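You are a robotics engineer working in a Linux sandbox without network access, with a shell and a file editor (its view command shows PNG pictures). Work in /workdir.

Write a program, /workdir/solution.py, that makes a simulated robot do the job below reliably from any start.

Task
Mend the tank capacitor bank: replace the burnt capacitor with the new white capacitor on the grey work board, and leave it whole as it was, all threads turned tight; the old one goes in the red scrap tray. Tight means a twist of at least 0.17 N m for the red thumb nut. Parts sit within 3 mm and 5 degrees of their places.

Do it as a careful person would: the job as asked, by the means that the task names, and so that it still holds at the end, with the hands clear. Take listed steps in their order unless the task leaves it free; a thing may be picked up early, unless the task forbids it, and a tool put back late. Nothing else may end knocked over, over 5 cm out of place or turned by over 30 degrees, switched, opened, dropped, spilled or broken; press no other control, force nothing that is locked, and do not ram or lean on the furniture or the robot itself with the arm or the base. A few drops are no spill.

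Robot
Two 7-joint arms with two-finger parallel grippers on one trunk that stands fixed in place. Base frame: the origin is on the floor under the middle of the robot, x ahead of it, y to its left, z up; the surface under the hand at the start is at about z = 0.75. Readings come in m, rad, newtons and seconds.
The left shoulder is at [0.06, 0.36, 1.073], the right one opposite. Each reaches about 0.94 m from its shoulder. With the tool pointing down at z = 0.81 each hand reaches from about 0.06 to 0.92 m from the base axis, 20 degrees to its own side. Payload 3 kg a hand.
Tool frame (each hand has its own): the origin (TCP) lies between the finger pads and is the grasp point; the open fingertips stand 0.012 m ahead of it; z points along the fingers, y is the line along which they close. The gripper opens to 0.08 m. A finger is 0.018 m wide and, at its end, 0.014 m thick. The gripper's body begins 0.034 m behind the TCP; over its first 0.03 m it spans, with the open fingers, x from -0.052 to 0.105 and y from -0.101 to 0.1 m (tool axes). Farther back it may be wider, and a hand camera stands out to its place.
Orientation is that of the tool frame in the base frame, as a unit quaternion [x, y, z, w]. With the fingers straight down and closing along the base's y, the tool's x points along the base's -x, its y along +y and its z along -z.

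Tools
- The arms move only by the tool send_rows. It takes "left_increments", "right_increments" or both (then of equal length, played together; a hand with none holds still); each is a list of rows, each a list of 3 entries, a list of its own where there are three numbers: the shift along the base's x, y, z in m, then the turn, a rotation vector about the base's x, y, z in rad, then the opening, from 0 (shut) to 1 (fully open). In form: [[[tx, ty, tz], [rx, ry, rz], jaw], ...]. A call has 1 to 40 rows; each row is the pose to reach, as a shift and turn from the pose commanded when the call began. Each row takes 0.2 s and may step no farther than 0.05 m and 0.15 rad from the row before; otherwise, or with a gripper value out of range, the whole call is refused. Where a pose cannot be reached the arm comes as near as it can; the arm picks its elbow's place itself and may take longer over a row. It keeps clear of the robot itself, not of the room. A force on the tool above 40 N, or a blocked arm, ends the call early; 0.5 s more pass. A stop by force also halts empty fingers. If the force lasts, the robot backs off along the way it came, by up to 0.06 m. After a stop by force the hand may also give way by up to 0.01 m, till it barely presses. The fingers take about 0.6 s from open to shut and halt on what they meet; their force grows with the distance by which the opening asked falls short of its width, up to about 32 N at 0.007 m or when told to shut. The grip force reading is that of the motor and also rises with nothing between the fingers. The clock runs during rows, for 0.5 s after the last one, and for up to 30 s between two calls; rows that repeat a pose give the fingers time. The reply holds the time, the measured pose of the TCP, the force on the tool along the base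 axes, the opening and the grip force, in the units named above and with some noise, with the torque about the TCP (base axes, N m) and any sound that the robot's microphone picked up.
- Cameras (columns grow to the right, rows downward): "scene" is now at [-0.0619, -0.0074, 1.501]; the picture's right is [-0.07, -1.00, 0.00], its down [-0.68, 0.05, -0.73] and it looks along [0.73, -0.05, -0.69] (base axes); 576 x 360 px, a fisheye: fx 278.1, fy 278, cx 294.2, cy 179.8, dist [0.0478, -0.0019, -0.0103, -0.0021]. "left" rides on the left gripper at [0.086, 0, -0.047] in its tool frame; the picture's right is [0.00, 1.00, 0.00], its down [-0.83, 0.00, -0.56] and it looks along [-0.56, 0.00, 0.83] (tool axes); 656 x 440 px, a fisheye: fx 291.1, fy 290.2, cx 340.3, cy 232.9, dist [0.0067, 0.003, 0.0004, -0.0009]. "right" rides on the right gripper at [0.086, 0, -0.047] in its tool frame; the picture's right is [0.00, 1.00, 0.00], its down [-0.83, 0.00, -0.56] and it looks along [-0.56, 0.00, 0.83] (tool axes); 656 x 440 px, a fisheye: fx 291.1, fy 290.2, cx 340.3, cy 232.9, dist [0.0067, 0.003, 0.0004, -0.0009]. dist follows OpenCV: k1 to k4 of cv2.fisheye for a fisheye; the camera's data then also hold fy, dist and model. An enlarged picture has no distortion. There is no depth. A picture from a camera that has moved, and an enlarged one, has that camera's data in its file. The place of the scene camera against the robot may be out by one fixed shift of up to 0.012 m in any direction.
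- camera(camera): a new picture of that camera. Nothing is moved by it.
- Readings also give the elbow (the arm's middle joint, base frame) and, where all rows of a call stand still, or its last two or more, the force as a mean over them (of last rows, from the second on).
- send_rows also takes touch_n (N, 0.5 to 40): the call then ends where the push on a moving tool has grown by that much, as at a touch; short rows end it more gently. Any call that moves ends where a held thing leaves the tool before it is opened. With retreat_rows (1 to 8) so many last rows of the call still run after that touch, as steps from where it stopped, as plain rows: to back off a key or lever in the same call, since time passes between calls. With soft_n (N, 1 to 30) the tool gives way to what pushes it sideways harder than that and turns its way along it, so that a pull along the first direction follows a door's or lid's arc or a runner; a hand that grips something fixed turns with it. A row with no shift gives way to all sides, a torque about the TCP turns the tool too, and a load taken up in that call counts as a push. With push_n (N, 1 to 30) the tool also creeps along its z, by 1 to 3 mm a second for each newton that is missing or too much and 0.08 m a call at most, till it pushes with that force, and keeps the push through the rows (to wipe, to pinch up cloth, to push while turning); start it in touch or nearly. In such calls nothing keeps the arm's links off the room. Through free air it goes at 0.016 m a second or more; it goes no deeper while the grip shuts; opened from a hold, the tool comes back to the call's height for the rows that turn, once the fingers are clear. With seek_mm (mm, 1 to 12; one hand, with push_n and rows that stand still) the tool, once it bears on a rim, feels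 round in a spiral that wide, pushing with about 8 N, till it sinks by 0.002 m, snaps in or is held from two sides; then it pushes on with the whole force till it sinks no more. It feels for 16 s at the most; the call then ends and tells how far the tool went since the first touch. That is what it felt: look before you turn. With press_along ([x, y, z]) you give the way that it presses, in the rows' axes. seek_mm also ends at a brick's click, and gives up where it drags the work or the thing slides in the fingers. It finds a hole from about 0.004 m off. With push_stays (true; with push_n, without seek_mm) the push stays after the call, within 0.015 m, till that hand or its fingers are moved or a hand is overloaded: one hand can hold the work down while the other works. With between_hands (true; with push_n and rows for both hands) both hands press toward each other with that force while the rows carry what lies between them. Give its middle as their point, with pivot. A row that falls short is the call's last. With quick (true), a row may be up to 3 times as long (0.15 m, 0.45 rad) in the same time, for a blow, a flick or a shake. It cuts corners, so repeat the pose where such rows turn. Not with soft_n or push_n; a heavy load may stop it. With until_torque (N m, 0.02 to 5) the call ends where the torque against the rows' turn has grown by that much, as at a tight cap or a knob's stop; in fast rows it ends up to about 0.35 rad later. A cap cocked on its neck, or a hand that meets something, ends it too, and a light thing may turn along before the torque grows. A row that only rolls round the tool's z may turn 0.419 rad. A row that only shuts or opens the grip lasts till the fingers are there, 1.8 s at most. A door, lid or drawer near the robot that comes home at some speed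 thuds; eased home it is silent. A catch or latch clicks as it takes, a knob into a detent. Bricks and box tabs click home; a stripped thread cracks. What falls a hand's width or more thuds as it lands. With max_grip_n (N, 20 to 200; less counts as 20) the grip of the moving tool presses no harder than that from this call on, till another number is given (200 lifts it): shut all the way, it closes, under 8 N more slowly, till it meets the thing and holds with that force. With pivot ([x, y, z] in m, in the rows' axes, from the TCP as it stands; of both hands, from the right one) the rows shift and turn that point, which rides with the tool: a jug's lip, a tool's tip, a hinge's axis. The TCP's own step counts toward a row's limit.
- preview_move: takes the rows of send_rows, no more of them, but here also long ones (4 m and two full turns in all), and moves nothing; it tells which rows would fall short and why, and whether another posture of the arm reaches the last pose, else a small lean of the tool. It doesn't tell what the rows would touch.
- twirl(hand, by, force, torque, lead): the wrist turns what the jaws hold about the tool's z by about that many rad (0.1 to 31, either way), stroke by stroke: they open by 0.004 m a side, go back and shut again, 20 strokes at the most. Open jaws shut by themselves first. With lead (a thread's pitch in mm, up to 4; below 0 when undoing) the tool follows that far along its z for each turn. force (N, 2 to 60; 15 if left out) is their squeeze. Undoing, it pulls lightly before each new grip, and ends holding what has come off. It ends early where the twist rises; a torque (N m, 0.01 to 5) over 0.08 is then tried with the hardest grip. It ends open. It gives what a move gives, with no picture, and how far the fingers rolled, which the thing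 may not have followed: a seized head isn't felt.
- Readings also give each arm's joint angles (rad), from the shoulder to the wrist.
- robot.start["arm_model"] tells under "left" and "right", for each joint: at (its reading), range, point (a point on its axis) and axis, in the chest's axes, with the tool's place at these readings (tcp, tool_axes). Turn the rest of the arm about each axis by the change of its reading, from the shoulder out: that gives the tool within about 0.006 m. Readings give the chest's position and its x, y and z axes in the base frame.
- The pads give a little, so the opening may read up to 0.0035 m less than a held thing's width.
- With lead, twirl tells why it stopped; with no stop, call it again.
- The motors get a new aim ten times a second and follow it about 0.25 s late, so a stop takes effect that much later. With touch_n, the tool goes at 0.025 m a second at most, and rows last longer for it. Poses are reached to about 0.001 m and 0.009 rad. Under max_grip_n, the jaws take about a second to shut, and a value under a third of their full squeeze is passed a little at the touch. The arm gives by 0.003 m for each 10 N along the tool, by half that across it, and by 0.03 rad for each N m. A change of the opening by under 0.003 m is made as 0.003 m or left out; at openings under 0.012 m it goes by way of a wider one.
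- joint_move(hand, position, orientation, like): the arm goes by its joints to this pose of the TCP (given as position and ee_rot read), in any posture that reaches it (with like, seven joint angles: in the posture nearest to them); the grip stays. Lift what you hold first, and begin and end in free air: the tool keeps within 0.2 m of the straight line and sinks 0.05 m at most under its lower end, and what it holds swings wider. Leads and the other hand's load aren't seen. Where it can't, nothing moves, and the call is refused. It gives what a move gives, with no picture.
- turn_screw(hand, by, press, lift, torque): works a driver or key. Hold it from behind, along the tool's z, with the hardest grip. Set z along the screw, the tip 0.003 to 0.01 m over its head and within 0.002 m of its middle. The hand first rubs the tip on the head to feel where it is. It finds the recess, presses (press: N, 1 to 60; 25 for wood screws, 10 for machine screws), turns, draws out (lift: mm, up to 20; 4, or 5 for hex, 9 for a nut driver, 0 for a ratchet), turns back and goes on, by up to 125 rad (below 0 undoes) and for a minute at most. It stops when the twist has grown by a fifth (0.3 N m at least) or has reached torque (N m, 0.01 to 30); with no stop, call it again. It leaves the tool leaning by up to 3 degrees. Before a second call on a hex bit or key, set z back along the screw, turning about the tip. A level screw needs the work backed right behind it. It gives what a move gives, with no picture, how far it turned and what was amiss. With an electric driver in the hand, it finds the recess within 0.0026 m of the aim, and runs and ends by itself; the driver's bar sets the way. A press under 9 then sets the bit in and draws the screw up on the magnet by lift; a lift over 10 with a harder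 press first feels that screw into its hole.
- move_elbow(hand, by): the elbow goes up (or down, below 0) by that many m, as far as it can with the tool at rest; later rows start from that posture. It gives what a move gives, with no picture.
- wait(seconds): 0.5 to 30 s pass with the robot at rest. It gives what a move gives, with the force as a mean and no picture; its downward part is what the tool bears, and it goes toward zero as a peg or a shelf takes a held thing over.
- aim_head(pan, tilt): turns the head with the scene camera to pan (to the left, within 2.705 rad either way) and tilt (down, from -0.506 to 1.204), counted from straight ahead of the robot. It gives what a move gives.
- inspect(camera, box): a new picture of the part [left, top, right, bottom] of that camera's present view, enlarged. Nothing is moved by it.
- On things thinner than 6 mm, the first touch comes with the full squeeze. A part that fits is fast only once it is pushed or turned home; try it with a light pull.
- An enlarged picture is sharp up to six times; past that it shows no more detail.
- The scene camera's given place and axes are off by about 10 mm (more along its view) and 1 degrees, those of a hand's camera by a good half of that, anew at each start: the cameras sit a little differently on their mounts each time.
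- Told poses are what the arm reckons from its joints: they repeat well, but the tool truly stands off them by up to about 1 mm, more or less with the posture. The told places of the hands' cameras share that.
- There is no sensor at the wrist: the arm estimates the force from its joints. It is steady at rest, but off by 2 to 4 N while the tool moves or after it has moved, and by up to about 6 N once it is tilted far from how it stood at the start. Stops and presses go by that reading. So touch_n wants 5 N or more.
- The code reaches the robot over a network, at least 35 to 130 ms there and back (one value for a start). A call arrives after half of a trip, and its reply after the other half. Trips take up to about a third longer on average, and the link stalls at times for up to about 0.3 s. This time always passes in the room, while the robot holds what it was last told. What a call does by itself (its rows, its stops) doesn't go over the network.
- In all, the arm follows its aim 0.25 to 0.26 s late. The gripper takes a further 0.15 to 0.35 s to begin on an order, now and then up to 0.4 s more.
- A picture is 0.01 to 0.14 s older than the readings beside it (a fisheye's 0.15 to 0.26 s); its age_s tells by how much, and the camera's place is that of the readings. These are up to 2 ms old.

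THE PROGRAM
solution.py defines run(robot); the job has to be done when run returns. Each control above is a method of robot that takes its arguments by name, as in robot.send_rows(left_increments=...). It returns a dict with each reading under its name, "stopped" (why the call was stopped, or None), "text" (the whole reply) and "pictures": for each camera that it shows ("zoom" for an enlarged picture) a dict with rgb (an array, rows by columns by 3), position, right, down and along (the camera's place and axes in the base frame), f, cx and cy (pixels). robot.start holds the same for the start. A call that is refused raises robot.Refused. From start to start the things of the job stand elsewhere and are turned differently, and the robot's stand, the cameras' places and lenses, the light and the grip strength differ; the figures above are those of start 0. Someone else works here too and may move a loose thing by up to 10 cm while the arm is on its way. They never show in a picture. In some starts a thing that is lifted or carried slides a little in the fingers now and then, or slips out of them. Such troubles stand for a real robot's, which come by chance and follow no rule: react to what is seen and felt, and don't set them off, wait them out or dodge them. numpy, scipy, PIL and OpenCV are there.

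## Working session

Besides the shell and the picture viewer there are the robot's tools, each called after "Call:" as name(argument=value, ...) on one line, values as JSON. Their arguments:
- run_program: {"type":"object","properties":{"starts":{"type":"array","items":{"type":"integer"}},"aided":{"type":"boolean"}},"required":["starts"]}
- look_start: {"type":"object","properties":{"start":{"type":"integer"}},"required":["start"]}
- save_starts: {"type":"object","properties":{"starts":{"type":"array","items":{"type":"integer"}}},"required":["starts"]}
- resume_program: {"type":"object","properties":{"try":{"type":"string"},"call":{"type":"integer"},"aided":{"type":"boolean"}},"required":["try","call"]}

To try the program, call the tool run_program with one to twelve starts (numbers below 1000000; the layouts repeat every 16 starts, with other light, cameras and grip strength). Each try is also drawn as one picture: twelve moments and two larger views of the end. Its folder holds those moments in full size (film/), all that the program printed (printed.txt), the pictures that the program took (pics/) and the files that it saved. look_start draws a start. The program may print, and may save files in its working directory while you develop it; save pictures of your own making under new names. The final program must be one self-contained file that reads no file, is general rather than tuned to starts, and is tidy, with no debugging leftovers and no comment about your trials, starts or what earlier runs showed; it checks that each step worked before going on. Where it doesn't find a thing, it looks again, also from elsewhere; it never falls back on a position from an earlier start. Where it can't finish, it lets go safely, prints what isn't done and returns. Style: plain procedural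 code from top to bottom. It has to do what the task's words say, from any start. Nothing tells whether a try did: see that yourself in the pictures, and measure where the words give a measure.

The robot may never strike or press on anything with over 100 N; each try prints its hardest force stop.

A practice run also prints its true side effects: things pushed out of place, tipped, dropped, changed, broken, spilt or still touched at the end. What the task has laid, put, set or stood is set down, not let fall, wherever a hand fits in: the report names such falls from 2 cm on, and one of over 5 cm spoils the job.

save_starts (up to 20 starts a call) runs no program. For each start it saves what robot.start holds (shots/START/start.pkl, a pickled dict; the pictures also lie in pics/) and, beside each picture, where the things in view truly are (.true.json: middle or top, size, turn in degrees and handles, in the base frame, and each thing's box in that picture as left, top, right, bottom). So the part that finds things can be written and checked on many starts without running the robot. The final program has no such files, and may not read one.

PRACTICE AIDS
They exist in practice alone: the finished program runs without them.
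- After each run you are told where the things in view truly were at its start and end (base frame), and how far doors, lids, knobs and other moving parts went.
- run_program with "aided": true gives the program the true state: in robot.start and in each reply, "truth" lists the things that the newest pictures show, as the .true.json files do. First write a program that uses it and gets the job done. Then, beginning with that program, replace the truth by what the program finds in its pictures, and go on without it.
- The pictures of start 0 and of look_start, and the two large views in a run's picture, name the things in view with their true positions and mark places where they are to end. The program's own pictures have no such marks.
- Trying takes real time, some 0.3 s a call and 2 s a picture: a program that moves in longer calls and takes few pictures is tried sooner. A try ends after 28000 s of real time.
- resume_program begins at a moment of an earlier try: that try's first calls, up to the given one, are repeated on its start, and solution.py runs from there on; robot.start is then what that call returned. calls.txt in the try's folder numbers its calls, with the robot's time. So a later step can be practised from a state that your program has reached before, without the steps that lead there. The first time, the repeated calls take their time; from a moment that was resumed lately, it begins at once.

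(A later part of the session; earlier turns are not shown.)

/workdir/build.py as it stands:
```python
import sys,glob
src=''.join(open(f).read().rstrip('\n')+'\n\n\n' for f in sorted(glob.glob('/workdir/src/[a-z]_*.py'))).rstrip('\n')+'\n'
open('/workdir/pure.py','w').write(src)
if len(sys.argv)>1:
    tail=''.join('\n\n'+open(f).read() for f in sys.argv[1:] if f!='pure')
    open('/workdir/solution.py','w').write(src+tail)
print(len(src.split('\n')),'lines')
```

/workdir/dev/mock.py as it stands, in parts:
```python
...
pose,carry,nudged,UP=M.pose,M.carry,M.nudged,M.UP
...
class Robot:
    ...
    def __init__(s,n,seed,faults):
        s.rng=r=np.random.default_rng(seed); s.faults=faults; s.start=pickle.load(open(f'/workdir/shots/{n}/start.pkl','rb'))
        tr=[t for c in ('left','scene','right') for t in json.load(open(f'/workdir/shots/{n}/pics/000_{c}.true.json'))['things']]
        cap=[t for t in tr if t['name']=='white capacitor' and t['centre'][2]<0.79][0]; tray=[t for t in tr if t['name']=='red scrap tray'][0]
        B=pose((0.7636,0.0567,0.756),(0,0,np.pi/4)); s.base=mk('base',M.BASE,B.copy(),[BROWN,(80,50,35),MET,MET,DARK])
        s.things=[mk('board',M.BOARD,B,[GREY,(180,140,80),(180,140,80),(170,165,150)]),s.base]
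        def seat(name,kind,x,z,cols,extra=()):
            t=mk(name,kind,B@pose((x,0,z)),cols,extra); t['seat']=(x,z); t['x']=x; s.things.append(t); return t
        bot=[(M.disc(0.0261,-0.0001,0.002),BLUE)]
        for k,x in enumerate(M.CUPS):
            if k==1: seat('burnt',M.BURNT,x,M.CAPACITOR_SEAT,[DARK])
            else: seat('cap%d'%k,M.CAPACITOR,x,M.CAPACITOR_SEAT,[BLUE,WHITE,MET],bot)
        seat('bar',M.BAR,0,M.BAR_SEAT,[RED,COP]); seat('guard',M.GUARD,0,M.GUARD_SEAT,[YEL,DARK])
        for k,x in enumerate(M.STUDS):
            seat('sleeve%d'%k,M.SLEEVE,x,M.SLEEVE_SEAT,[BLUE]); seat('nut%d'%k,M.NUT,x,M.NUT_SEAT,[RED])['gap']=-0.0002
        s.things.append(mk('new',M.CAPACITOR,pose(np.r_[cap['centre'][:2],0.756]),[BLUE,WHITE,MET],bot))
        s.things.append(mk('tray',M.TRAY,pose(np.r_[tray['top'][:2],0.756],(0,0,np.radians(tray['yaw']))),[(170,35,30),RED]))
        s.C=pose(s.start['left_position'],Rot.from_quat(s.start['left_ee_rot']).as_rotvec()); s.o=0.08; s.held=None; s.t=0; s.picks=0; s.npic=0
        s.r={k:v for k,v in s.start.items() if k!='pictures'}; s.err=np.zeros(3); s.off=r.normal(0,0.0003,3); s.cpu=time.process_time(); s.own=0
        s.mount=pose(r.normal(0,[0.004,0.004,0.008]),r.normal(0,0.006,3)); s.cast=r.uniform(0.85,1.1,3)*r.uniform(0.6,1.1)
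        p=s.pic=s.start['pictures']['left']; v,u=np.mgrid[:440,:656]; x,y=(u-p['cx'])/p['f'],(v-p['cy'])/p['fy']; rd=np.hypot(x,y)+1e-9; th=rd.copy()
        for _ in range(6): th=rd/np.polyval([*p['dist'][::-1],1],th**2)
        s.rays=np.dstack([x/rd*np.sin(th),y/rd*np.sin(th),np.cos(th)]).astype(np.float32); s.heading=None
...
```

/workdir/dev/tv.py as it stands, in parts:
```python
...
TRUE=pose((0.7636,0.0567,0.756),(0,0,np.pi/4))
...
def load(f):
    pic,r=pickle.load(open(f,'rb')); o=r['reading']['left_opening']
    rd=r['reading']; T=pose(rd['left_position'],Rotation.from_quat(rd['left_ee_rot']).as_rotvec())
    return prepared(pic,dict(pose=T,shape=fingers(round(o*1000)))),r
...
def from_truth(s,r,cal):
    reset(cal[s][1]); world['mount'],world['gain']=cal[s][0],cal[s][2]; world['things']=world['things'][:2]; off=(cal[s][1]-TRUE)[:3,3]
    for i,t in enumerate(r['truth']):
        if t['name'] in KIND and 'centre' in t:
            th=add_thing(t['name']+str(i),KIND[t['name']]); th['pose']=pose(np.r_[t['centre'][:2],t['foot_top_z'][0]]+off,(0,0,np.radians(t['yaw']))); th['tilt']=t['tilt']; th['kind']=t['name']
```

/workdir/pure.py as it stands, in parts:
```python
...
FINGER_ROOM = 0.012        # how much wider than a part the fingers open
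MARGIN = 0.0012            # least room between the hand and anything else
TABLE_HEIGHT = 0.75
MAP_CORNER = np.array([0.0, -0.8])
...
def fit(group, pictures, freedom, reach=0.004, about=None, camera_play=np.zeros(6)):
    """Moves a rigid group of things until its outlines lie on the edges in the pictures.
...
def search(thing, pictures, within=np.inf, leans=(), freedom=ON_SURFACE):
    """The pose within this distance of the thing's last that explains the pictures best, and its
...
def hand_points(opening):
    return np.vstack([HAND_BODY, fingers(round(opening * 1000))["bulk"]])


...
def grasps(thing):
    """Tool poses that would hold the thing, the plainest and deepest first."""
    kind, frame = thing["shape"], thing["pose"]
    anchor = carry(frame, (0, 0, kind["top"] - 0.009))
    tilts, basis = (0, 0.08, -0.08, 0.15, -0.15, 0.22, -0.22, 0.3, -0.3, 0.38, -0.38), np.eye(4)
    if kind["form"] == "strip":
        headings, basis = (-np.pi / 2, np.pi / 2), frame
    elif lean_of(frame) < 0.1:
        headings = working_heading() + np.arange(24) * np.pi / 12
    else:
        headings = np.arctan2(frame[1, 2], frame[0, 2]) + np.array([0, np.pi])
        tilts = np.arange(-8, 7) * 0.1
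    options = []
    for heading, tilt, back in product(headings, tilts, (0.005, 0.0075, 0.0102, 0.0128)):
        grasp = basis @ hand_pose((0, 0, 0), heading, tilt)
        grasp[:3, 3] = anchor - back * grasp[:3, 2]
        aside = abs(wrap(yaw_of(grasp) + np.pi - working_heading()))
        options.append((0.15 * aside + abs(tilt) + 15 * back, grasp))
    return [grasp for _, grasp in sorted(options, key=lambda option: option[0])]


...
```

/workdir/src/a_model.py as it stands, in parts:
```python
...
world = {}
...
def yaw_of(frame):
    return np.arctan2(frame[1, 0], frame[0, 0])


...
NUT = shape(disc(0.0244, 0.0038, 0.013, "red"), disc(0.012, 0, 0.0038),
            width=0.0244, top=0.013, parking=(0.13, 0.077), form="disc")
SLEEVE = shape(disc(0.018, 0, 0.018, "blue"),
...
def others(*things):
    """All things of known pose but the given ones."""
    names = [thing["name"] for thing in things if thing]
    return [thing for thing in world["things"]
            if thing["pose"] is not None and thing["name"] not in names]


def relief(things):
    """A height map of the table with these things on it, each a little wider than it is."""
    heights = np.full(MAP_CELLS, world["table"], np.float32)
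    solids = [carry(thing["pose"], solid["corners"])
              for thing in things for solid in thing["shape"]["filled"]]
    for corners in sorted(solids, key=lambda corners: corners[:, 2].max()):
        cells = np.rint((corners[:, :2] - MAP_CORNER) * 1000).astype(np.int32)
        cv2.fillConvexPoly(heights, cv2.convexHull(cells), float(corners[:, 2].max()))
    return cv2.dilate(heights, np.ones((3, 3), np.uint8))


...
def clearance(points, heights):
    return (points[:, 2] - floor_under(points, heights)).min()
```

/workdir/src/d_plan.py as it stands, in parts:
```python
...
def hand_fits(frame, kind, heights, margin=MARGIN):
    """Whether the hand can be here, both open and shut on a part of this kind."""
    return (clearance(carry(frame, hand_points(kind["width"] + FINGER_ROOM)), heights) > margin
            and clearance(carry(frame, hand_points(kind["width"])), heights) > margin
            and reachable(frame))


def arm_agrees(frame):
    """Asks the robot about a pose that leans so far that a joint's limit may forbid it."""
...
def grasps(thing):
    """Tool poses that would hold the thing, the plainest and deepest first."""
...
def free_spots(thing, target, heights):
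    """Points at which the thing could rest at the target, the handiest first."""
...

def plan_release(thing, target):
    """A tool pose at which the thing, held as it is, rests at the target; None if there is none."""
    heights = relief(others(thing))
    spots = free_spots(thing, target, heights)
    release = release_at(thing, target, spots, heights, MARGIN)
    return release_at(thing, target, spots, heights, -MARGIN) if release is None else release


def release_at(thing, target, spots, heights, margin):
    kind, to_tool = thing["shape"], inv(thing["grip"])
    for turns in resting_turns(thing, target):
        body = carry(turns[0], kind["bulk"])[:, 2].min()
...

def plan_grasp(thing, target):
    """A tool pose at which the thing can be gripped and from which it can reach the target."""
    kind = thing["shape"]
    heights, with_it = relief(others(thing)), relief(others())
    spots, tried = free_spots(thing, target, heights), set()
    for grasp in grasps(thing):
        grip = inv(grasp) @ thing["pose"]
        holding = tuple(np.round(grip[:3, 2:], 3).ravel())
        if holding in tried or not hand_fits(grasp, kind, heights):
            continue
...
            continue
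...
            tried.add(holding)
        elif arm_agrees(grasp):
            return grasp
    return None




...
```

View /workdir/m.png

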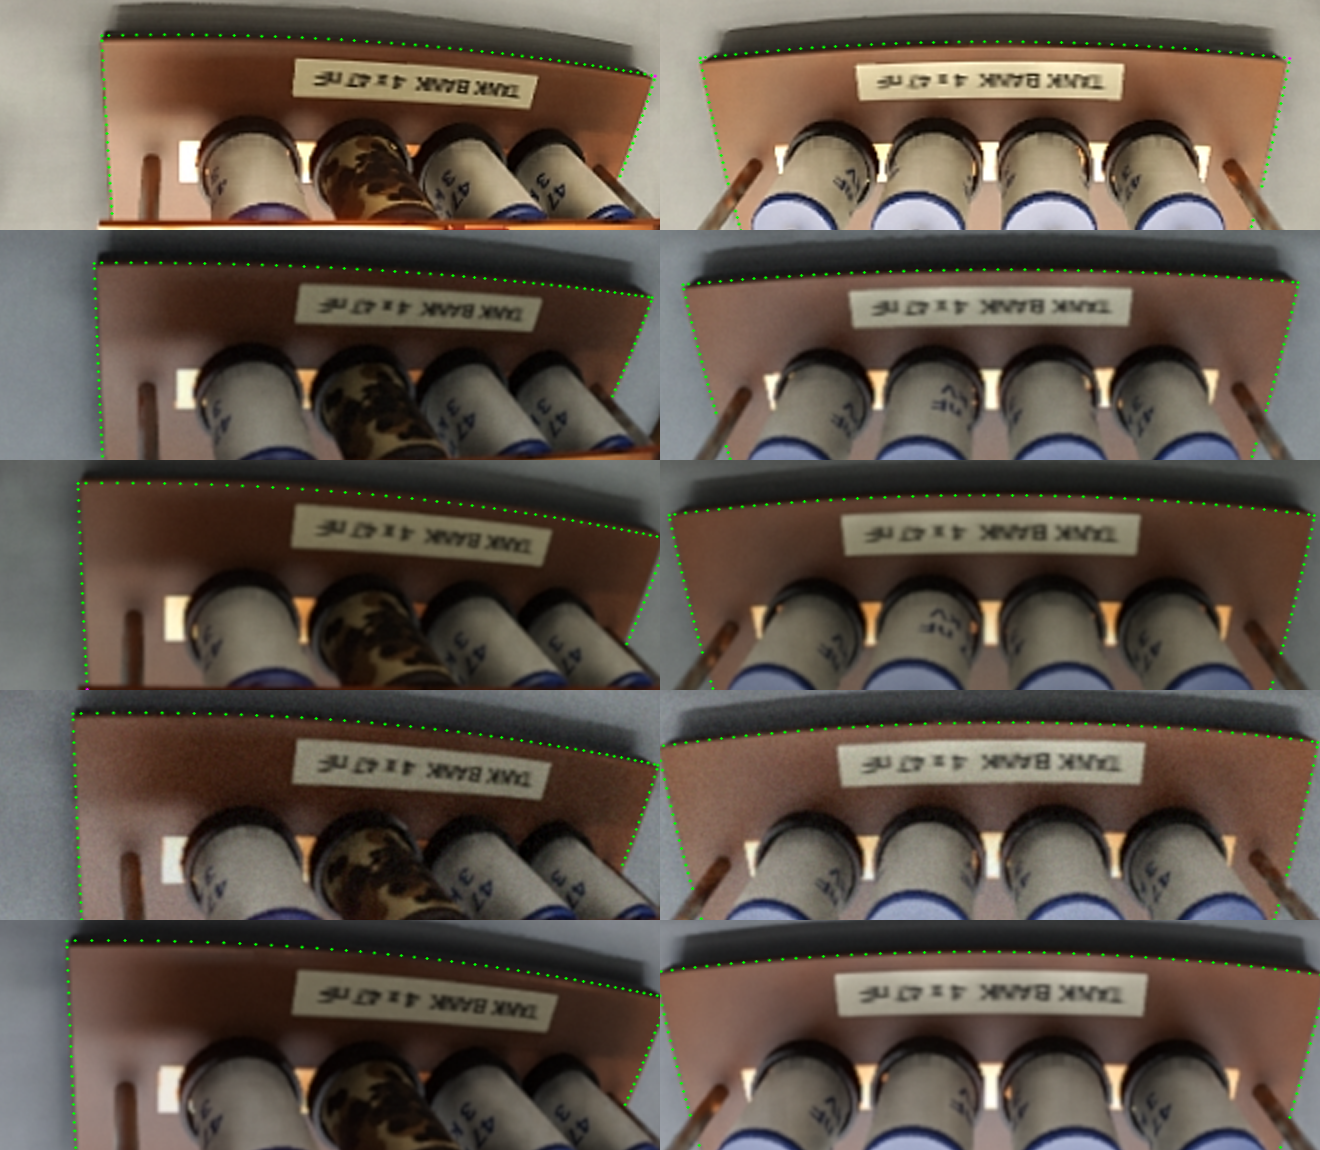

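```bash
cd /workdir && sed -i 's/\[BROWN,(80,50,35),MET,MET,DARK\]/[BROWN,(30,29,28),MET,MET,DARK]/' dev/mock.py && cat > dev/t9.py <<'E'
exec(open('/workdir/dev/tv.py').read())
cal=pickle.load(open('dev/cal.pkl','rb'))
for s in (2,6,7,9,13):
    line=[]
    for f in sorted(glob.glob(f'runs/007_start{s}/p*.pkl')):
        if '_z' in f or not f.endswith(('above.pkl','near.pkl','aim.pkl','done.pkl','over.pkl','open.pkl')): continue
        r=pickle.load(open(f,'rb'))[1]; from_truth(s,r,cal); p,r=load(f); T=p['hand']['pose']; B=world['base']['pose']
        x,y,z=carry(inv(B),T[:3,3])
        if not(abs(x)<0.11 and abs(y)<0.04 and z<0.18): continue
        tb=[t for t in r['truth'] if t['name'].endswith('base')]
        if not tb: continue
        tr=(inv(TRUE)@pose(tb[0]['centre']))[:2,3]*1e3
        if norm(tr)>4: continue
        F,sh=fit([world['base']],[p],(0.003,0.003,0,0,0,0.03),reach=0.005); D=inv(B)@F
        line.append('%s %.1f %.1f %.2f %s'%(f.split('/')[-1][1:-4],D[0,3]*1e3,D[1,3]*1e3,np.degrees(yaw_of(D)),'%.2f'%sh if sh else None))
    print(s,' | '.join(line))
E
python3 dev/t9.py
```

```text
2 002_nut_above -0.3 0.8 0.01 0.98 | 003_nut_above 1.2 0.7 0.11 1.00 | 020_nut_above -2.0 -2.2 -0.23 1.00 | 021_nut_above -0.4 -1.0 0.05 1.00 | 038_guard_over -1.0 -0.9 0.16 1.00 | 039_guard_near -0.1 -0.8 0.13 1.00 | 046_sleeve_over -0.1 -1.4 -0.01 1.00 | 047_sleeve_near -0.7 -0.7 0.01 1.00 | 054_sleeve_over -1.1 -1.9 0.23 0.91 | 055_sleeve_near -0.4 -0.5 0.38 0.99 | 062_bar_over -0.2 -0.9 0.11 1.00 | 063_bar_near 0.1 -1.6 0.10 1.00 | 071_burnt_over -0.7 -0.5 0.16 0.99 | 072_burnt_near -0.9 -0.2 0.15 1.00 | 086_new_aim -0.6 -0.6 0.11 1.00 | 088_new_done -0.8 -0.9 0.14 0.99 | 094_bar_aim -0.6 -1.0 0.10 0.93 | 096_bar_done -0.6 -1.1 0.19 0.91 | 102_sleeve_aim -0.5 -0.7 0.05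 0.94 | 104_sleeve_done -0.6 -0.2 0.11 0.92 | 110_sleeve_aim -0.7 -0.8 0.32 0.93 | 112_sleeve_done -0.4 -1.7 0.30 0.88 | 118_guard_aim -0.6 -0.7 0.22 0.89 | 120_guard_done -0.3 -1.6 0.18 0.98 | 126_nut_aim -0.4 -0.9 0.06 1.00 | 135_nut_done -0.4 -0.7 0.06 0.95 | 141_nut_aim -1.1 -0.8 0.13 1.00 | 153_nut_done 1.5 -0.0 0.25 0.98
6 002_nut_above -0.9 -0.9 -0.12 1.00 | 003_nut_above 1.1 0.3 0.39 1.00 | 020_nut_above -0.6 -0.6 -0.33 1.00 | 021_nut_above 0.2 -1.5 0.04 1.00 | 038_guard_over 0.0 0.2 0.15 1.00 | 039_guard_near 0.0 0.1 0.19 1.00 | 046_sleeve_over 0.0 0.1 0.17 1.00 | 047_sleeve_near 0.4 0.7 0.13 1.00 | 054_sleeve_over -0.1 0.4 0.36 1.00 | 055_sleeve_near -0.1 1.3 0.44 1.00 | 062_bar_over 0.6 0.8 0.34 1.00 | 063_bar_near 0.0 1.0 0.36 0.98 | 071_burnt_over -0.1 0.2 0.34 1.00 | 072_burnt_near -0.3 -0.3 0.32 1.00 | 086_new_aim -0.3 0.4 0.34 1.00 | 088_new_done -0.2 0.0 0.34 1.00 | 094_bar_aim 0.1 0.1 0.34 0.96 | 096_bar_done -0.1 0.2 0.32 0.98 | 102_sleeve_aim -0.1 0.6 0.30 1.00 | 104_sleeve_done -0.1 0.5 0.30 1.00 | 110_sleeve_aim -0.2 0.9 0.49 1.00 | 112_sleeve_done -0.0 -0.3 0.47 1.00 | 118_guard_aim -0.1 0.7 0.40 1.00 | 120_guard_done -0.2 1.2 0.51 0.98 | 126_nut_aim -0.3 -0.1 0.40 0.99 | 138_nut_done -0.6 0.9 -0.15 1.00 | 144_nut_aim -0.5 0.6 -0.05 1.00
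7 002_nut_above 0.2 1.1 0.07 0.98 | 003_nut_above 0.3 0.2 0.12 0.91 | 010_nut_above 0.0 -0.0 -0.28 1.00 | 011_nut_above -0.8 -0.1 -0.17 0.98 | 018_guard_over 0.9 1.6 0.11 0.98 | 019_guard_near 0.3 0.3 0.04 1.00 | 026_sleeve_over -0.0 -1.0 -0.04 1.00 | 027_sleeve_near 0.1 1.3 0.05 0.97 | 034_sleeve_over 0.7 0.4 0.22 1.00 | 035_sleeve_near -0.1 1.6 0.09 0.97 | 042_bar_over -0.7 -0.8 -0.02 1.00 | 043_bar_near -1.1 -0.5 -0.04 0.83 | 051_burnt_over -0.3 0.3 0.06 0.99 | 052_burnt_near -0.7 -0.3 -0.06 1.00 | 066_new_aim -0.0 0.3 0.04 1.00 | 068_new_done -0.6 0.9 0.15 0.98 | 074_bar_aim -0.1 0.6 0.08 0.96 | 076_bar_done 0.2 0.6 0.15 0.98 | 082_sleeve_aim -0.4 0.4 0.06 1.00 | 084_sleeve_done 0.1 1.6 0.15 0.95 | 090_sleeve_aim 0.2 0.9 0.16 0.93 | 092_sleeve_done -0.0 1.1 0.12 0.93 | 098_guard_aim 0.1 0.6 0.14 0.97 | 100_guard_done -1.2 1.8 0.16 0.72 | 106_nut_aim -0.5 0.3 0.16 1.00 | 117_nut_done -0.7 0.3 -0.13 1.00 | 123_nut_aim -0.8 0.6 -0.17 1.00 | 133_nut_done -0.2 0.8 -0.15 0.98
9 002_nut_above -0.4 -2.4 -0.05 0.79 | 003_nut_above -1.0 -0.1 -0.00 1.00 | 010_nut_above 0.6 -1.2 0.12 1.00 | 011_nut_above 0.3 -0.4 -0.09 1.00 | 018_guard_over 1.2 0.9 0.21 1.00 | 019_guard_near 0.5 -0.0 0.12 1.00 | 026_sleeve_over 1.4 -0.5 0.08 1.00 | 027_sleeve_near -0.2 -0.2 -0.00 1.00 | 034_sleeve_over -0.5 -0.2 0.05 0.98 | 035_sleeve_near -0.2 0.7 0.12 0.97 | 042_bar_over 1.5 -0.0 0.11 1.00 | 043_bar_near -0.9 -0.9 0.07 0.98 | 051_burnt_over -0.5 0.0 0.04 0.99 | 052_burnt_near -1.3 -1.2 0.03 1.00 | 066_new_aim -0.0 0.4 -0.00 1.00 | 068_new_done -1.0 0.6 0.15 1.00 | 074_bar_aim 0.1 0.4 0.13 0.90 | 076_bar_done 0.7 1.2 0.19 0.94 | 082_sleeve_aim -0.2 0.3 0.11 0.91 | 084_sleeve_done 0.2 1.2 0.22 0.97 | 090_sleeve_aim 0.1 0.4 0.23 1.00 | 092_sleeve_done -0.1 0.9 0.24 0.98 | 098_guard_aim -0.3 0.3 0.16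 1.00 | 100_guard_done 1.6 2.1 0.21 0.71 | 106_nut_aim -0.4 -0.1 0.12 1.00 | 118_nut_done -0.5 1.5 -0.58 1.00 | 124_nut_aim -0.9 0.3 -0.68 1.00
13 002_nut_above -1.2 -1.2 -0.08 1.00 | 003_nut_above 0.5 0.5 0.33 1.00 | 010_nut_above 0.5 -0.4 0.16 1.00 | 011_nut_above -1.0 -1.2 0.35 1.00 | 018_guard_over -0.1 0.6 0.22 1.00 | 019_guard_near 0.4 0.3 0.18 1.00 | 026_sleeve_over 0.2 -0.4 0.16 0.91 | 027_sleeve_near 0.1 -0.3 0.08 1.00 | 034_sleeve_over 1.8 -0.0 0.39 0.98 | 035_sleeve_near -0.1 1.5 0.38 0.95 | 042_bar_over 0.9 1.3 0.22 1.00 | 043_bar_near -0.9 -0.8 0.12 0.76 | 051_burnt_over 0.0 0.0 0.19 1.00 | 052_burnt_near 0.2 -0.8 0.32 1.00 | 066_new_aim 0.0 -0.1 0.16 1.00 | 068_new_done -0.1 1.0 0.20 0.99 | 074_bar_aim -0.1 0.4 0.26 0.93 | 076_bar_done 1.1 1.1 0.36 0.98 | 082_sleeve_aim -0.1 0.8 0.15 1.00 | 084_sleeve_done 0.4 1.3 0.22 0.80 | 090_sleeve_aim 0.3 0.3 0.39 1.00 | 092_sleeve_done -0.6 1.7 0.35 0.97 | 098_guard_aim 0.1 0.8 0.23 1.00 | 100_guard_done 1.6 1.8 0.29 0.72 | 106_nut_aim -0.1 -0.2 0.23 1.00 | 118_nut_done -2.6 -0.4 0.26 1.00 | 124_nut_aim -2.7 -1.3 0.29 1.00
```

```bash
cd /workdir && export OMP_NUM_THREADS=1 OPENBLAS_NUM_THREADS=1; time TR=1 python3 dev/mock.py 2 1 2>&1 | grep -v "search\|touch \['board\|touch \['table" | cut -c1-170 | tail -90
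```

```text
true mount [-5.4  3.7  3.3] [-3.2  3.5  2.2] off [0.10367526 0.24648544 0.09913112]
   1.5    spot_bank = <-7.9 14.9 0.0 y1.0 l0.0> 
  20.0    survey_bank guard (nut 1,nut 2) = (pic,pic,pic,pic) <-0.3 -0.1 0.0 y-0.0 l0.0> mount [-5.4  3.7  3.2 -3.   3.9  2.3] share 0.9644 gain [1.56 1.29 1.36]
   [mock 26] touch ['nut0']
  26.6    sink 0.8658 0.03 = -0.0002 F[-0.1, 0.0, 0.0]
  27.8    gauge_height nut 1 = None table 0.7498
  27.8    darkest (capacitor 1,capacitor 2,capacitor 3,capacitor 4) (pic,pic,pic,pic) = capacitor 2 
  27.8    spot scrap tray (pic,pic,pic,pic) = None <-254.7 34.7 -0.2 y-0.5 l0.0> board <-0.3 -0.1 -0.2 y-0.0 l0.0>
  27.8    spot new capacitor (pic,pic,pic,pic) = None <-160.2 -23.6 -0.2 y-43.0 l0.0> board <-0.3 -0.1 -0.2 y-0.0 l0.0>
  27.8 > transfer nut 1 parked
   [mock 111] pick 1 nut0 grip [-0.5 -1.  14.9] heading 77 tilt -0.00
 121.3    sink 0.7712 0.008 = -0.0002553 F[-0.1, 0.0, 0.0]
   [mock 122] release nut0 [127.  77.  -0.] fall 0.1 lean 0.00
 124.1 > transfer nut 2 parked
   [mock 207] pick 2 nut1 grip [ 0.   0.  14.9] heading 88 tilt 0.00
 218.5    sink 0.7708 0.008 = 1.869e-05 F[-0.1, 0.0, 0.0]
   [mock 219] release nut1 [159.  77.  -0.] fall -0.0 lean 0.00
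 221.5 > transfer guard parked
   [mock 229] pick 3 guard grip [-0.8  0.  17.4] heading -45 tilt 0.00
 237.6    sink 0.7674 0.008 = -1.526e-05 F[-0.1, 0.0, 0.0]
   [mock 238] release guard [ -0. 156.  -6.] fall 0.1 lean 0.00
 240.4 > transfer sleeve 1 parked
   [mock 247] pick 4 sleeve0 grip [-0.5  0.  19.1] heading -45 tilt 0.00
 256.6    sink 0.7756 0.008 = -0.0004827 F[-0.1, 0.0, 0.0]
   [mock 257] release sleeve0 [-0. 77. -0.] fall 0.1 lean 0.00
 259.4 > transfer sleeve 2 parked
   [mock 266] pick 5 sleeve1 grip [ 0.2  0.  19.1] heading -45 tilt 0.00
 275.6    sink 0.7754 0.008 = -0.0002877 F[-0.1, 0.0, 0.0]
   [mock 276] release sleeve1 [-49.  77.  -0.] fall 0.1 lean 0.00
 278.4 > transfer bus bar parked
   [mock 285] pick 6 bar grip [-0.1  0.  20.7] heading -45 tilt 0.00
 294.1    sink 0.7706 0.008 = -5.752e-07 F[-0.1, 0.0, 0.0]
   [mock 295] release bar [ -1. 120.  -6.] fall 0.0 lean 0.00
 296.9 > transfer burnt capacitor tray
   [mock 304] pick 7 burnt grip [-5.7  0.  46.6] heading 0 tilt -0.15
   [mock 313] touch ['tray']
 313.4    sink 0.806 0.008 = 0.0009635 F[-0.1, 0.0, 0.0]
   [mock 314] release burnt [-255.   36.    4.] fall 0.2 lean 0.00
 316.2 > transfer new capacitor (-0.018,0.014)
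   [mock 324] pick 8 new grip [-4.4  0.  41.6] heading 30 tilt -0.15
 336.9    sink 0.8116 0.008 = -0.0009225 F[-0.1, 0.0, 0.0]
   [mock 337] release new seat fall -1.1 lean 0.00
 339.7    height_on_stud new capacitor = 0.01409 
 339.7 > transfer bus bar (0,0.06)
   [mock 348] pick 9 bar grip [ 0.3 -0.  20.7] heading -45 tilt -0.00
 357.7    sink 0.8363 0.008 = -0.0005135 F[-0.1, 0.0, 0.0]
   [mock 358] release bar seat fall -0.8 lean 0.00
 360.6    height_on_stud bus bar = 0.06001 
 360.6 > transfer sleeve 2 (0.084,0.063)
   [mock 367] pick 10 sleeve1 grip [-0.7 -0.  13.6] heading -45 tilt -0.00
 376.2    sink 0.8332 0.008 = -0.001777 F[-0.1, 0.0, 0.0]
   [mock 377] release sleeve1 seat fall -1.1 lean 0.00
 379.0    height_on_stud sleeve 2 = 0.06304 
 379.0 > transfer sleeve 1 (-0.084,0.063)
   [mock 386] pick 11 sleeve0 grip [ 0.3 -0.  13.5] heading -45 tilt -0.00
 395.4    sink 0.8329 0.008 = -0.001357 F[-0.1, 0.0, 0.0]
   [mock 396] release sleeve0 seat fall -0.9 lean 0.00
 398.2    height_on_stud sleeve 1 = 0.06314 
 398.2 > transfer guard (0,0.081)
   [mock 405] pick 12 guard grip [ 0.2 -0.  17.4] heading -45 tilt -0.00
 413.5    sink 0.8539 0.008 = -0.0004581 F[-0.1, 0.0, 0.0]
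   [mock 414] release guard seat fall -0.9 lean 0.00
 416.3    height_on_stud guard = 0.08102 
 416.3 > transfer nut 2 (0.084,0.0908)
Stopped: the fingers cannot get round the nut 2. Not done: putting the bank together, tightening the nuts.
 416.3 > withdraw
VERDICT ['nut0', 'nut1'] t 421 own cpu 8 pictures 41
real	0m34.464s
user	0m33.518s
sys	0m0.784s
```

```bash
cd /workdir && cat > dev/ed.py <<'E'
def sub(f,a,b):
    f='/workdir/src/'+{x[0]:x for x in __import__('os').listdir('/workdir/src')}[f]
    s=open(f).read(); assert s.count(a)==1,(f,s.count(a),a); open(f,'w').write(s.replace(a,b))
def func(f,name,new):
    import re
    f='/workdir/src/'+{x[0]:x for x in __import__('os').listdir('/workdir/src')}[f]
    s=open(f).read(); m=re.search(r'^def %s\(.*?(?=^def |^# ---|^@|\Z)'%name,s,re.S|re.M); assert m,name
    open(f,'w').write(s[:m.start()]+(new.strip('\n')+'\n\n\n' if new.strip() else '')+s[m.end():])
E
python3 - <<'E'
exec(open('/workdir/dev/ed.py').read())
sub('a','''    return cv2.dilate(heights, np.ones((3, 3), np.uint8))
''','''    return widened(heights, 1)


def widened(heights, millimetres):
    return cv2.dilate(heights, cv2.getStructuringElement(cv2.MORPH_ELLIPSE, (2 * millimetres + 1,) * 2))
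''')
func('d','plan_release','''
def plan_release(thing, target):
    """A tool pose at which the thing, held as it is, rests at the target; None if there is none."""
    heights = relief(others(thing))
    spots = free_spots(thing, target, heights)
    for room, margin in ((4, MARGIN), (0, MARGIN), (0, -MARGIN)):
        release = release_at(thing, target, spots, widened(heights, room), margin)
        if release is not None:
            return release
    return None
''')
func('d','plan_grasp','''
def plan_grasp(thing, target):
    """A tool pose at which the thing can be gripped and from which it can reach the target."""
    kind, bare, with_it = thing["shape"], relief(others(thing)), relief(others())
    spots, options = free_spots(thing, target, bare), grasps(thing)
    for room in (4, 2, 0):
        heights, tried = widened(bare, room), set()
        for grasp in options:
            grip = inv(grasp) @ thing["pose"]
            holding = tuple(np.round(grip[:3, 2:], 3).ravel())
            if holding in tried or not hand_fits(grasp, kind, heights):
                continue
            if clearance(carry(grasp, hand_points(kind["width"] + FINGER_ROOM)), with_it) < MARGIN:
                continue
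            if release_at(dict(thing, grip=grip), target, spots, heights, MARGIN) is None:
                tried.add(holding)
            elif arm_agrees(grasp):
                return grasp
    return None
''')
sub('d','((4, MARGIN), (0, MARGIN), (0, -MARGIN))','((4, MARGIN), (2, MARGIN), (0, MARGIN), (0, -MARGIN))')
sub('a','parking=(0.13, 0.077)','parking=(0.11, 0.077)')
E
python3 build.py; export OMP_NUM_THREADS=1 OPENBLAS_NUM_THREADS=1; time TR=1 python3 dev/mock.py 2 1 2>&1 | grep -v "search\|touch \['board\|touch \['table\|sink\|> transfer" | cut -c1-170 | tail -60
```

```text
1282 lines
   [mock 26] touch ['nut0']
  27.8    gauge_height nut 1 = None table 0.7498
  27.8    darkest (capacitor 1,capacitor 2,capacitor 3,capacitor 4) (pic,pic,pic,pic) = capacitor 2 
  27.8    spot scrap tray (pic,pic,pic,pic) = None <-254.7 34.7 -0.2 y-0.5 l0.0> board <-0.3 -0.1 -0.2 y-0.0 l0.0>
  27.8    spot new capacitor (pic,pic,pic,pic) = None <-160.2 -23.6 -0.2 y-43.0 l0.0> board <-0.3 -0.1 -0.2 y-0.0 l0.0>
   [mock 111] pick 1 nut0 grip [-0.5 -1.  14.9] heading 77 tilt -0.00
   [mock 122] release nut0 [111.  77.  -0.] fall 0.1 lean 0.00
   [mock 207] pick 2 nut1 grip [ 0.  -0.  14.9] heading 88 tilt 0.00
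   [mock 219] release nut1 [159.  77.  -0.] fall 0.0 lean 0.00
   [mock 228] pick 3 guard grip [-0.9  0.  17.4] heading -45 tilt 0.00
   [mock 237] release guard [ -0. 156.  -6.] fall 0.1 lean 0.00
   [mock 247] pick 4 sleeve0 grip [-0.3  0.  19.1] heading -30 tilt 0.00
   [mock 256] release sleeve0 [-0. 77. -0.] fall 0.1 lean 0.00
   [mock 265] pick 5 sleeve1 grip [ 0.4  0.  19.1] heading -45 tilt 0.00
   [mock 275] release sleeve1 [-49.  78.  -0.] fall 0.1 lean 0.00
   [mock 284] pick 6 bar grip [-0.1  0.  20.7] heading -45 tilt 0.00
   [mock 294] release bar [ -0. 120.  -6.] fall 0.0 lean 0.00
   [mock 304] pick 7 burnt grip [-6.3 -0.  46.6] heading 15 tilt -0.15
   [mock 313] touch ['tray']
   [mock 314] release burnt [-254.   35.    4.] fall -0.1 lean 0.00
   [mock 324] pick 8 new grip [-3.4  0.  49.5] heading 30 tilt -0.08
   [mock 337] release new seat fall -0.9 lean 0.00
 339.4    height_on_stud new capacitor = 0.01405 
   [mock 347] pick 9 bar grip [ 0.4 -0.  20.7] heading -45 tilt -0.00
   [mock 357] release bar seat fall -0.8 lean 0.00
 359.5    height_on_stud bus bar = 0.05998 
   [mock 366] pick 10 sleeve1 grip [ 0.2 -0.  13.5] heading -45 tilt -0.00
   [mock 376] release sleeve1 seat fall -1.2 lean 0.00
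 378.2    height_on_stud sleeve 2 = 0.06301 
   [mock 386] pick 11 sleeve0 grip [ 0.3 -0.  13.4] heading -45 tilt -0.00
   [mock 396] release sleeve0 seat fall -0.9 lean 0.00
 398.2    height_on_stud sleeve 1 = 0.06302 
   [mock 405] pick 12 guard grip [ 0.1 -0.  17.4] heading -45 tilt -0.00
   [mock 415] release guard seat fall -1.0 lean 0.00
 416.7    height_on_stud guard = 0.08108 
   [mock 430] pick 13 nut1 grip [ 1.5 -0.  16.4] heading -75 tilt 0.30
   [mock 439] release nut1 seat fall -1.2 lean 0.00
 441.2    height_on_stud nut 2 = 0.09082 
   [mock 448] pick 14 nut0 grip [-0.2  0.  13.8] heading -60 tilt 0.00
   [mock 457] release nut0 seat fall -0.9 lean 0.00
 459.3    height_on_stud nut 1 = 0.0908 
 459.3 > run_down nut 1
 463.9    height_on_stud nut 1 = 0.09078 
 524.9    height_on_stud nut 1 = 0.08567 
 524.9 > run_down nut 2
 527.1    height_on_stud nut 2 = 0.0908 
 588.1    height_on_stud nut 2 = 0.08568 
 588.1 > tighten nut 2
   [mock 605] twirl nut1 1.5
   [mock 621] twirl nut1 0.0
 621.8 > tighten nut 1
   [mock 643] twirl nut0 1.5
   [mock 658] twirl nut0 0.0
 659.4 > tighten nut 2
   [mock 682] twirl nut1 0.0
 683.0 > tighten nut 1
   [mock 704] twirl nut0 0.0
The bank is mended.
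 705.5 > withdraw
VERDICT ok t 709 own cpu 10 pictures 60
real	0m52.022s
user	0m50.774s
sys	0m1.042s
```

```bash
cd /workdir && python3 - <<'E'
exec(open('/workdir/dev/ed.py').read())
sub('a','TABLE_HEIGHT = 0.75','ROOMS = {7: 0.0, 4: 0.1, 2: 0.3, 0: 0.5}   # millimetres to spare sideways, and what so few cost a plan\nTABLE_HEIGHT = 0.75')
sub('d','((4, MARGIN), (2, MARGIN), (0, MARGIN), (0, -MARGIN))','[*product(ROOMS, [MARGIN]), (0, -MARGIN)]')
sub('d','"""Tool poses that would hold the thing, the plainest and deepest first."""','"""Tool poses that would hold the thing, each with a cost that is low for a plain, deep grip."""')
sub('d','''    return [grasp for _, grasp in sorted(options, key=lambda option: option[0])]''','    return options')
func('d','plan_grasp','''
def plan_grasp(thing, target):
    """A tool pose at which the thing can be gripped and from which it can reach the target."""
    kind, bare, with_it = thing["shape"], relief(others(thing)), relief(others())
    spots, maps, tried = free_spots(thing, target, bare), {room: widened(bare, room) for room in ROOMS}, set()
    for (_, grasp), room in sorted(product(grasps(thing), ROOMS), key=lambda way: way[0][0] + ROOMS[way[1]]):
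        grip = inv(grasp) @ thing["pose"]
        holding = (room, *np.round(grip[:3, 2:], 3).ravel())
        if holding in tried or not hand_fits(grasp, kind, maps[room]):
            continue
        if clearance(carry(grasp, hand_points(kind["width"] + FINGER_ROOM)), with_it) < MARGIN:
            continue
        if release_at(dict(thing, grip=grip), target, spots, maps[room], MARGIN) is None:
            tried.add(holding)
        elif arm_agrees(grasp):
            return grasp
    return None
''')
E
python3 build.py; cat > dev/many.sh <<'E'
#!/bin/bash
# usage: many.sh tag < lines of mock args
export OMP_NUM_THREADS=1 OPENBLAS_NUM_THREADS=1 TR=${TR:-1}; mkdir -p /tmp/m/$1; cp /workdir/pure.py /tmp/m/$1/sol.py; export SOL=/tmp/m/$1/sol.py
xargs -P2 -I{} bash -c "python3 /workdir/dev/mock.py {} > '/tmp/m/$1/{}.txt' 2>&1"
E
chmod +x dev/many.sh; for n in $(seq 0 15); do echo "$n $n slide"; done | dev/many.sh a; cd /tmp/m/a; grep -H "VERDICT\|Stopped\|Looking\|CRASH\|REACH\|Error" *.txt | cut -c1-200; grep -H "pick [78] " *.txt | cut -c1-120
```

```text
1281 lines
0 0 slide.txt:VERDICT ok t 714 own cpu 12 pictures 58
1 1 slide.txt:Stopped: the fingers cannot get round the new capacitor. Not done: fitting the new capacitor, putting the bank together, tightening the nuts.
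1 1 slide.txt:VERDICT ['bar', 'guard', 'sleeve0', 'nut0', 'sleeve1', 'nut1', 'new'] t 326 own cpu 9 pictures 26
10 10 slide.txt:VERDICT ok t 712 own cpu 12 pictures 58
11 11 slide.txt:Stopped: the bank does not look as expected. Not done: taking the bank apart, putting the burnt capacitor in the tray, fitting the new capacitor, putting the bank together, tightening 
11 11 slide.txt:VERDICT ['new', 'burnt'] t 25 own cpu 2 pictures 5
12 12 slide.txt:VERDICT ok t 707 own cpu 12 pictures 57
13 13 slide.txt:Stopped: there is no place to put the guard down. Not done: taking the bank apart, putting the burnt capacitor in the tray, fitting the new capacitor, putting the bank together, tighte
13 13 slide.txt:VERDICT ['guard', 'nut0', 'nut1', 'new', 'burnt'] t 250 own cpu 6 pictures 13
14 14 slide.txt:Stopped: the fingers cannot get round the new capacitor. Not done: fitting the new capacitor, putting the bank together, tightening the nuts.
14 14 slide.txt:VERDICT ['bar', 'guard', 'sleeve0', 'nut0', 'sleeve1', 'nut1', 'new'] t 330 own cpu 9 pictures 27
15 15 slide.txt:Stopped: the bank does not look as expected. Not done: taking the bank apart, putting the burnt capacitor in the tray, fitting the new capacitor, putting the bank together, tightening 
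15 15 slide.txt:VERDICT ['new', 'burnt'] t 25 own cpu 2 pictures 5
2 2 slide.txt:VERDICT ok t 716 own cpu 13 pictures 61
3 3 slide.txt:Stopped: the bank does not look as expected. Not done: taking the bank apart, putting the burnt capacitor in the tray, fitting the new capacitor, putting the bank together, tightening th
3 3 slide.txt:VERDICT ['new', 'burnt'] t 24 own cpu 2 pictures 5
4 4 slide.txt:Stopped: the bank does not look as expected. Not done: taking the bank apart, putting the burnt capacitor in the tray, fitting the new capacitor, putting the bank together, tightening th
4 4 slide.txt:VERDICT ['new', 'burnt'] t 25 own cpu 2 pictures 5
5 5 slide.txt:VERDICT ok t 769 own cpu 16 pictures 75
6 6 slide.txt:Stopped: the bank does not look as expected. Not done: taking the bank apart, putting the burnt capacitor in the tray, fitting the new capacitor, putting the bank together, tightening th
6 6 slide.txt:   [mock 25] OUT OF REACH [0.777 0.017 1.   ] [-2.36 -0.    0.  ]
6 6 slide.txt:VERDICT ['new', 'burnt'] t 25 own cpu 2 pictures 5
7 7 slide.txt:Stopped: the bank does not look as expected. Not done: taking the bank apart, putting the burnt capacitor in the tray, fitting the new capacitor, putting the bank together, tightening th
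7 7 slide.txt:VERDICT ['new', 'burnt'] t 25 own cpu 3 pictures 5
8 8 slide.txt:Stopped: the bank does not look as expected. Not done: taking the bank apart, putting the burnt capacitor in the tray, fitting the new capacitor, putting the bank together, tightening th
8 8 slide.txt:VERDICT ['new', 'burnt'] t 24 own cpu 1 pictures 5
9 9 slide.txt:VERDICT ok t 786 own cpu 15 pictures 71
0 0 slide.txt:   [mock 315] pick 7 burnt grip [-3.5  0.  49.8] heading 30 tilt -0.08
0 0 slide.txt:   [mock 335] pick 8 new grip [-2.5  0.  49.8] heading -45 tilt -0.08
1 1 slide.txt:   [mock 305] pick 7 burnt grip [-3.5  0.  49.6] heading 30 tilt -0.08
10 10 slide.txt:   [mock 310] pick 7 burnt grip [-2.9  0.  49.6] heading 30 tilt -0.08
10 10 slide.txt:   [mock 330] pick 8 new grip [-2.2  0.  49.6] heading -45 tilt -0.08
12 12 slide.txt:   [mock 310] pick 7 burnt grip [-2.9  0.  49.9] heading 30 tilt -0.08
12 12 slide.txt:   [mock 329] pick 8 new grip [-2.1  0.  50. ] heading -45 tilt -0.08
14 14 slide.txt:   [mock 309] pick 7 burnt grip [-3.   0.  49.7] heading 30 tilt -0.08
2 2 slide.txt:   [mock 310] pick 7 burnt grip [-2.5  0.  49.5] heading 30 tilt -0.08
2 2 slide.txt:   [mock 331] pick 8 new grip [-2.1 -0.  49.6] heading 45 tilt -0.08
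5 5 slide.txt:   [mock 306] pick 7 burnt grip [-2.8  0.  49.8] heading 30 tilt -0.08
5 5 slide.txt:   [mock 361] pick 8 burnt grip [-0.6 -0.  42.6] heading -45 tilt 0.00
9 9 slide.txt:   [mock 307] pick 7 burnt grip [-2.4  0.  50. ] heading 30 tilt -0.08
9 9 slide.txt:   [mock 328] pick 8 new grip [-2.7 -0.  47.3] heading 15 tilt -0.08
```

```bash
cd /tmp/m/a; for n in 3 4 6 7 8 11 15; do head -4 "$n $n slide.txt" | cut -c1-200; done; echo; tail -22 "13 13 slide.txt" | cut -c1-170; sed -n '/transfer burnt/,/transfer new/p' "5 5 slide.txt" | cut -c1-170 | head -50
```

```text
true mount [-2.2 -2.8 -1.6] [-12.1  -1.4  -5.2] off [ 0.61227574 -0.76669951  0.12542965]
   1.9    spot_bank = <36.7 -7.0 0.0 y-2.6 l0.0> 
Stopped: the bank does not look as expected. Not done: taking the bank apart, putting the burnt capacitor in the tray, fitting the new capacitor, putting the bank together, tightening the nuts.
  20.2 > withdraw
true mount [ 2.6 -7.6 -0.1] [-3.7  0.9 -9.6] off [-0.19553735 -0.05241519  0.4991172 ]
   1.7    spot_bank = <0.6 12.7 0.0 y-0.7 l0.0> 
   4.6    search guard (pic) = (<47.7 -30.1 -0.0 y-0.2 l0.0>,0.2247) 
Stopped: the bank does not look as expected. Not done: taking the bank apart, putting the burnt capacitor in the tray, fitting the new capacitor, putting the bank together, tightening the nuts.
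true mount [-1.   4.4 10. ] [3.9 9.  1.7] off [ 0.31593473  0.53294739 -0.76598755]
   1.9    spot_bank = <17.4 0.2 0.0 y-2.5 l0.0> 
   5.0    search guard (pic) = (<24.2 -66.0 -0.0 y-0.1 l0.0>,0.3397) 
Stopped: the bank does not look as expected. Not done: taking the bank apart, putting the burnt capacitor in the tray, fitting the new capacitor, putting the bank together, tightening the nuts.
true mount [-3.9 -2.1 -8.6] [ 0.4  8.  -3. ] off [ 0.00036905  0.08962366 -0.08224136]
   1.7    spot_bank = <-14.7 20.3 0.0 y-0.1 l0.0> 
   4.4    search guard (pic) = (<29.4 -50.4 -0.0 y-0.3 l0.0>,0.304) 
Stopped: the bank does not look as expected. Not done: taking the bank apart, putting the burnt capacitor in the tray, fitting the new capacitor, putting the bank together, tightening the nuts.
true mount [-1.7 -9.  -2. ] [-5.7  5.4  5.7] off [-0.52147992 -0.40099284 -0.40833201]
   1.7    spot_bank = <28.5 -20.4 0.0 y0.0 l0.0> 
Stopped: the bank does not look as expected. Not done: taking the bank apart, putting the burnt capacitor in the tray, fitting the new capacitor, putting the bank together, tightening the nuts.
  20.1 > withdraw
true mount [-2.  -0.6 -4.2] [ 3.4 -0.3  4.5] off [0.01025783 0.40792426 0.36741632]
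   1.7    spot_bank = <-12.9 10.5 0.0 y0.0 l0.0> 
   4.6    search guard (pic) = (<28.6 -49.9 -0.0 y0.1 l0.0>,0.876) 
Stopped: the bank does not look as expected. Not done: taking the bank apart, putting the burnt capacitor in the tray, fitting the new capacitor, putting the bank together, tightening the nuts.
true mount [-2.4  1.4  5.9] [-8.7  6.1 -3.6] off [-0.42926191 -0.28096431  0.11818151]
   1.7    spot_bank = <20.7 5.3 0.0 y-1.6 l0.0> 
   4.4    search guard (pic) = (<20.5 -59.7 -0.0 y0.2 l0.0>,0.5686) 
Stopped: the bank does not look as expected. Not done: taking the bank apart, putting the burnt capacitor in the tray, fitting the new capacitor, putting the bank together, tightening the nuts.

  29.8    search new capacitor (pic) = (<-144.3 69.3 -0.4 y-49.7 l0.0>,0.8776) 
  29.8    spot new capacitor (pic,pic,pic,pic) = None <-142.3 68.8 -0.4 y-46.2 l0.0> board <0.3 1.0 -0.4 y0.0 l0.0>
  29.8 > transfer nut 1 parked
   [mock 113] pick 1 nut0 grip [ 0.6 -0.2 14.9] heading 77 tilt 0.00
   [mock 124] touch ['board']
 124.3    sink 0.7716 0.008 = -0.0009489 F[-0.1, 0.1, 0.0]
   [mock 125] release nut0 [112.  78.  -0.] fall 0.1 lean 0.00
 127.1 > transfer nut 2 parked
   [mock 209] pick 2 nut1 grip [-0.   0.1 14.9] heading 88 tilt 0.00
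   [mock 220] touch ['board']
 220.8    sink 0.7717 0.008 = -0.0009875 F[-0.1, 0.1, 0.0]
   [mock 221] release nut1 [176.  77.  -0.] fall 0.0 lean 0.00
 223.7 > transfer guard parked
   [mock 231] pick 3 guard grip [ 0.2 -0.  22.7] heading -45 tilt 0.00
   [mock 234] slide
Stopped: there is no place to put the guard down. Not done: taking the bank apart, putting the burnt capacitor in the tray, fitting the new capacitor, putting the bank to
 237.2 > withdraw
   [mock 239] touch ['board']
   [mock 240] touch ['board']
 240.6    sink 0.7676 = 0.0133 F[-0.1, 0.1, 0.0]
   [mock 241] release guard [-207.  -40.   -0.] fall -0.2 lean 0.00
VERDICT ['guard', 'nut0', 'nut1', 'new', 'burnt'] t 250 own cpu 6 pictures 13
 298.0 > transfer burnt capacitor tray
   [mock 306] pick 7 burnt grip [-2.8  0.  49.8] heading 30 tilt -0.08
 314.3 > find scrap tray
 316.1    search scrap tray (pic) = (<-192.1 46.6 0.1 y-65.4 l0.0>,1) 
 321.6    search scrap tray (pic,pic) 0.06 (1.571) = (<-191.8 46.8 0.1 y-65.4 l0.0>,0.9945) 
 321.6    search scrap tray (pic,pic) 0.06 (1.571,0.8) (0.01,0.01,0.01,0.3) = (<-191.5 46.4 1.8 y24.8 l1.1>,0.9891) 
 321.6    examine scrap tray <-192.1 46.6 0.1 y-65.4 l0.0> = True <-191.8 46.8 0.1 y-65.4 l0.0> loose
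 326.0 > find scrap tray
 327.8    search scrap tray (pic) = (<-192.2 46.7 0.1 y-65.4 l0.0>,1) 
 333.3    search scrap tray (pic,pic) 0.06 (1.571) = (<-191.8 46.8 0.1 y-65.4 l0.0>,0.9945) 
 333.3    search scrap tray (pic,pic) 0.06 (1.571,0.8) (0.01,0.01,0.01,0.3) = (<-191.6 46.4 1.8 y24.8 l1.2>,0.9946) 
 333.3    examine scrap tray <-192.2 46.7 0.1 y-65.4 l0.0> = True <-191.8 46.8 0.1 y-65.4 l0.0> loose
 337.7 > find scrap tray
 339.5    search scrap tray (pic) = (<-192.2 46.6 0.1 y-65.5 l0.0>,1) 
 345.0    search scrap tray (pic,pic) 0.06 (1.571) = (<-191.8 46.8 0.1 y-65.4 l0.0>,0.9945) 
 345.0    search scrap tray (pic,pic) 0.06 (1.571,0.8) (0.01,0.01,0.01,0.3) = (<-191.5 46.5 1.9 y-65.3 l1.4>,0.9945) 
 345.0    examine scrap tray <-192.2 46.6 0.1 y-65.5 l0.0> = True <-191.8 46.8 0.1 y-65.4 l0.0> loose
   [mock 352] touch ['board']
 352.5    sink 0.8054 0.008 = 0.0005577 F[0.0, -0.2, 0.0]
   [mock 353] release burnt [-112.   77.   -0.] fall 0.1 lean 0.00
   [mock 361] pick 8 burnt grip [-0.6 -0.  42.6] heading -45 tilt 0.00
   [mock 368] touch ['tray']
 368.3    sink 0.8033 0.008 = -0.0007918 F[0.0, -0.2, 0.0]
   [mock 369] release burnt [-194.   46.    4.] fall -0.1 lean 0.00
 371.1 > transfer new capacitor (-0.018,0.014)
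```

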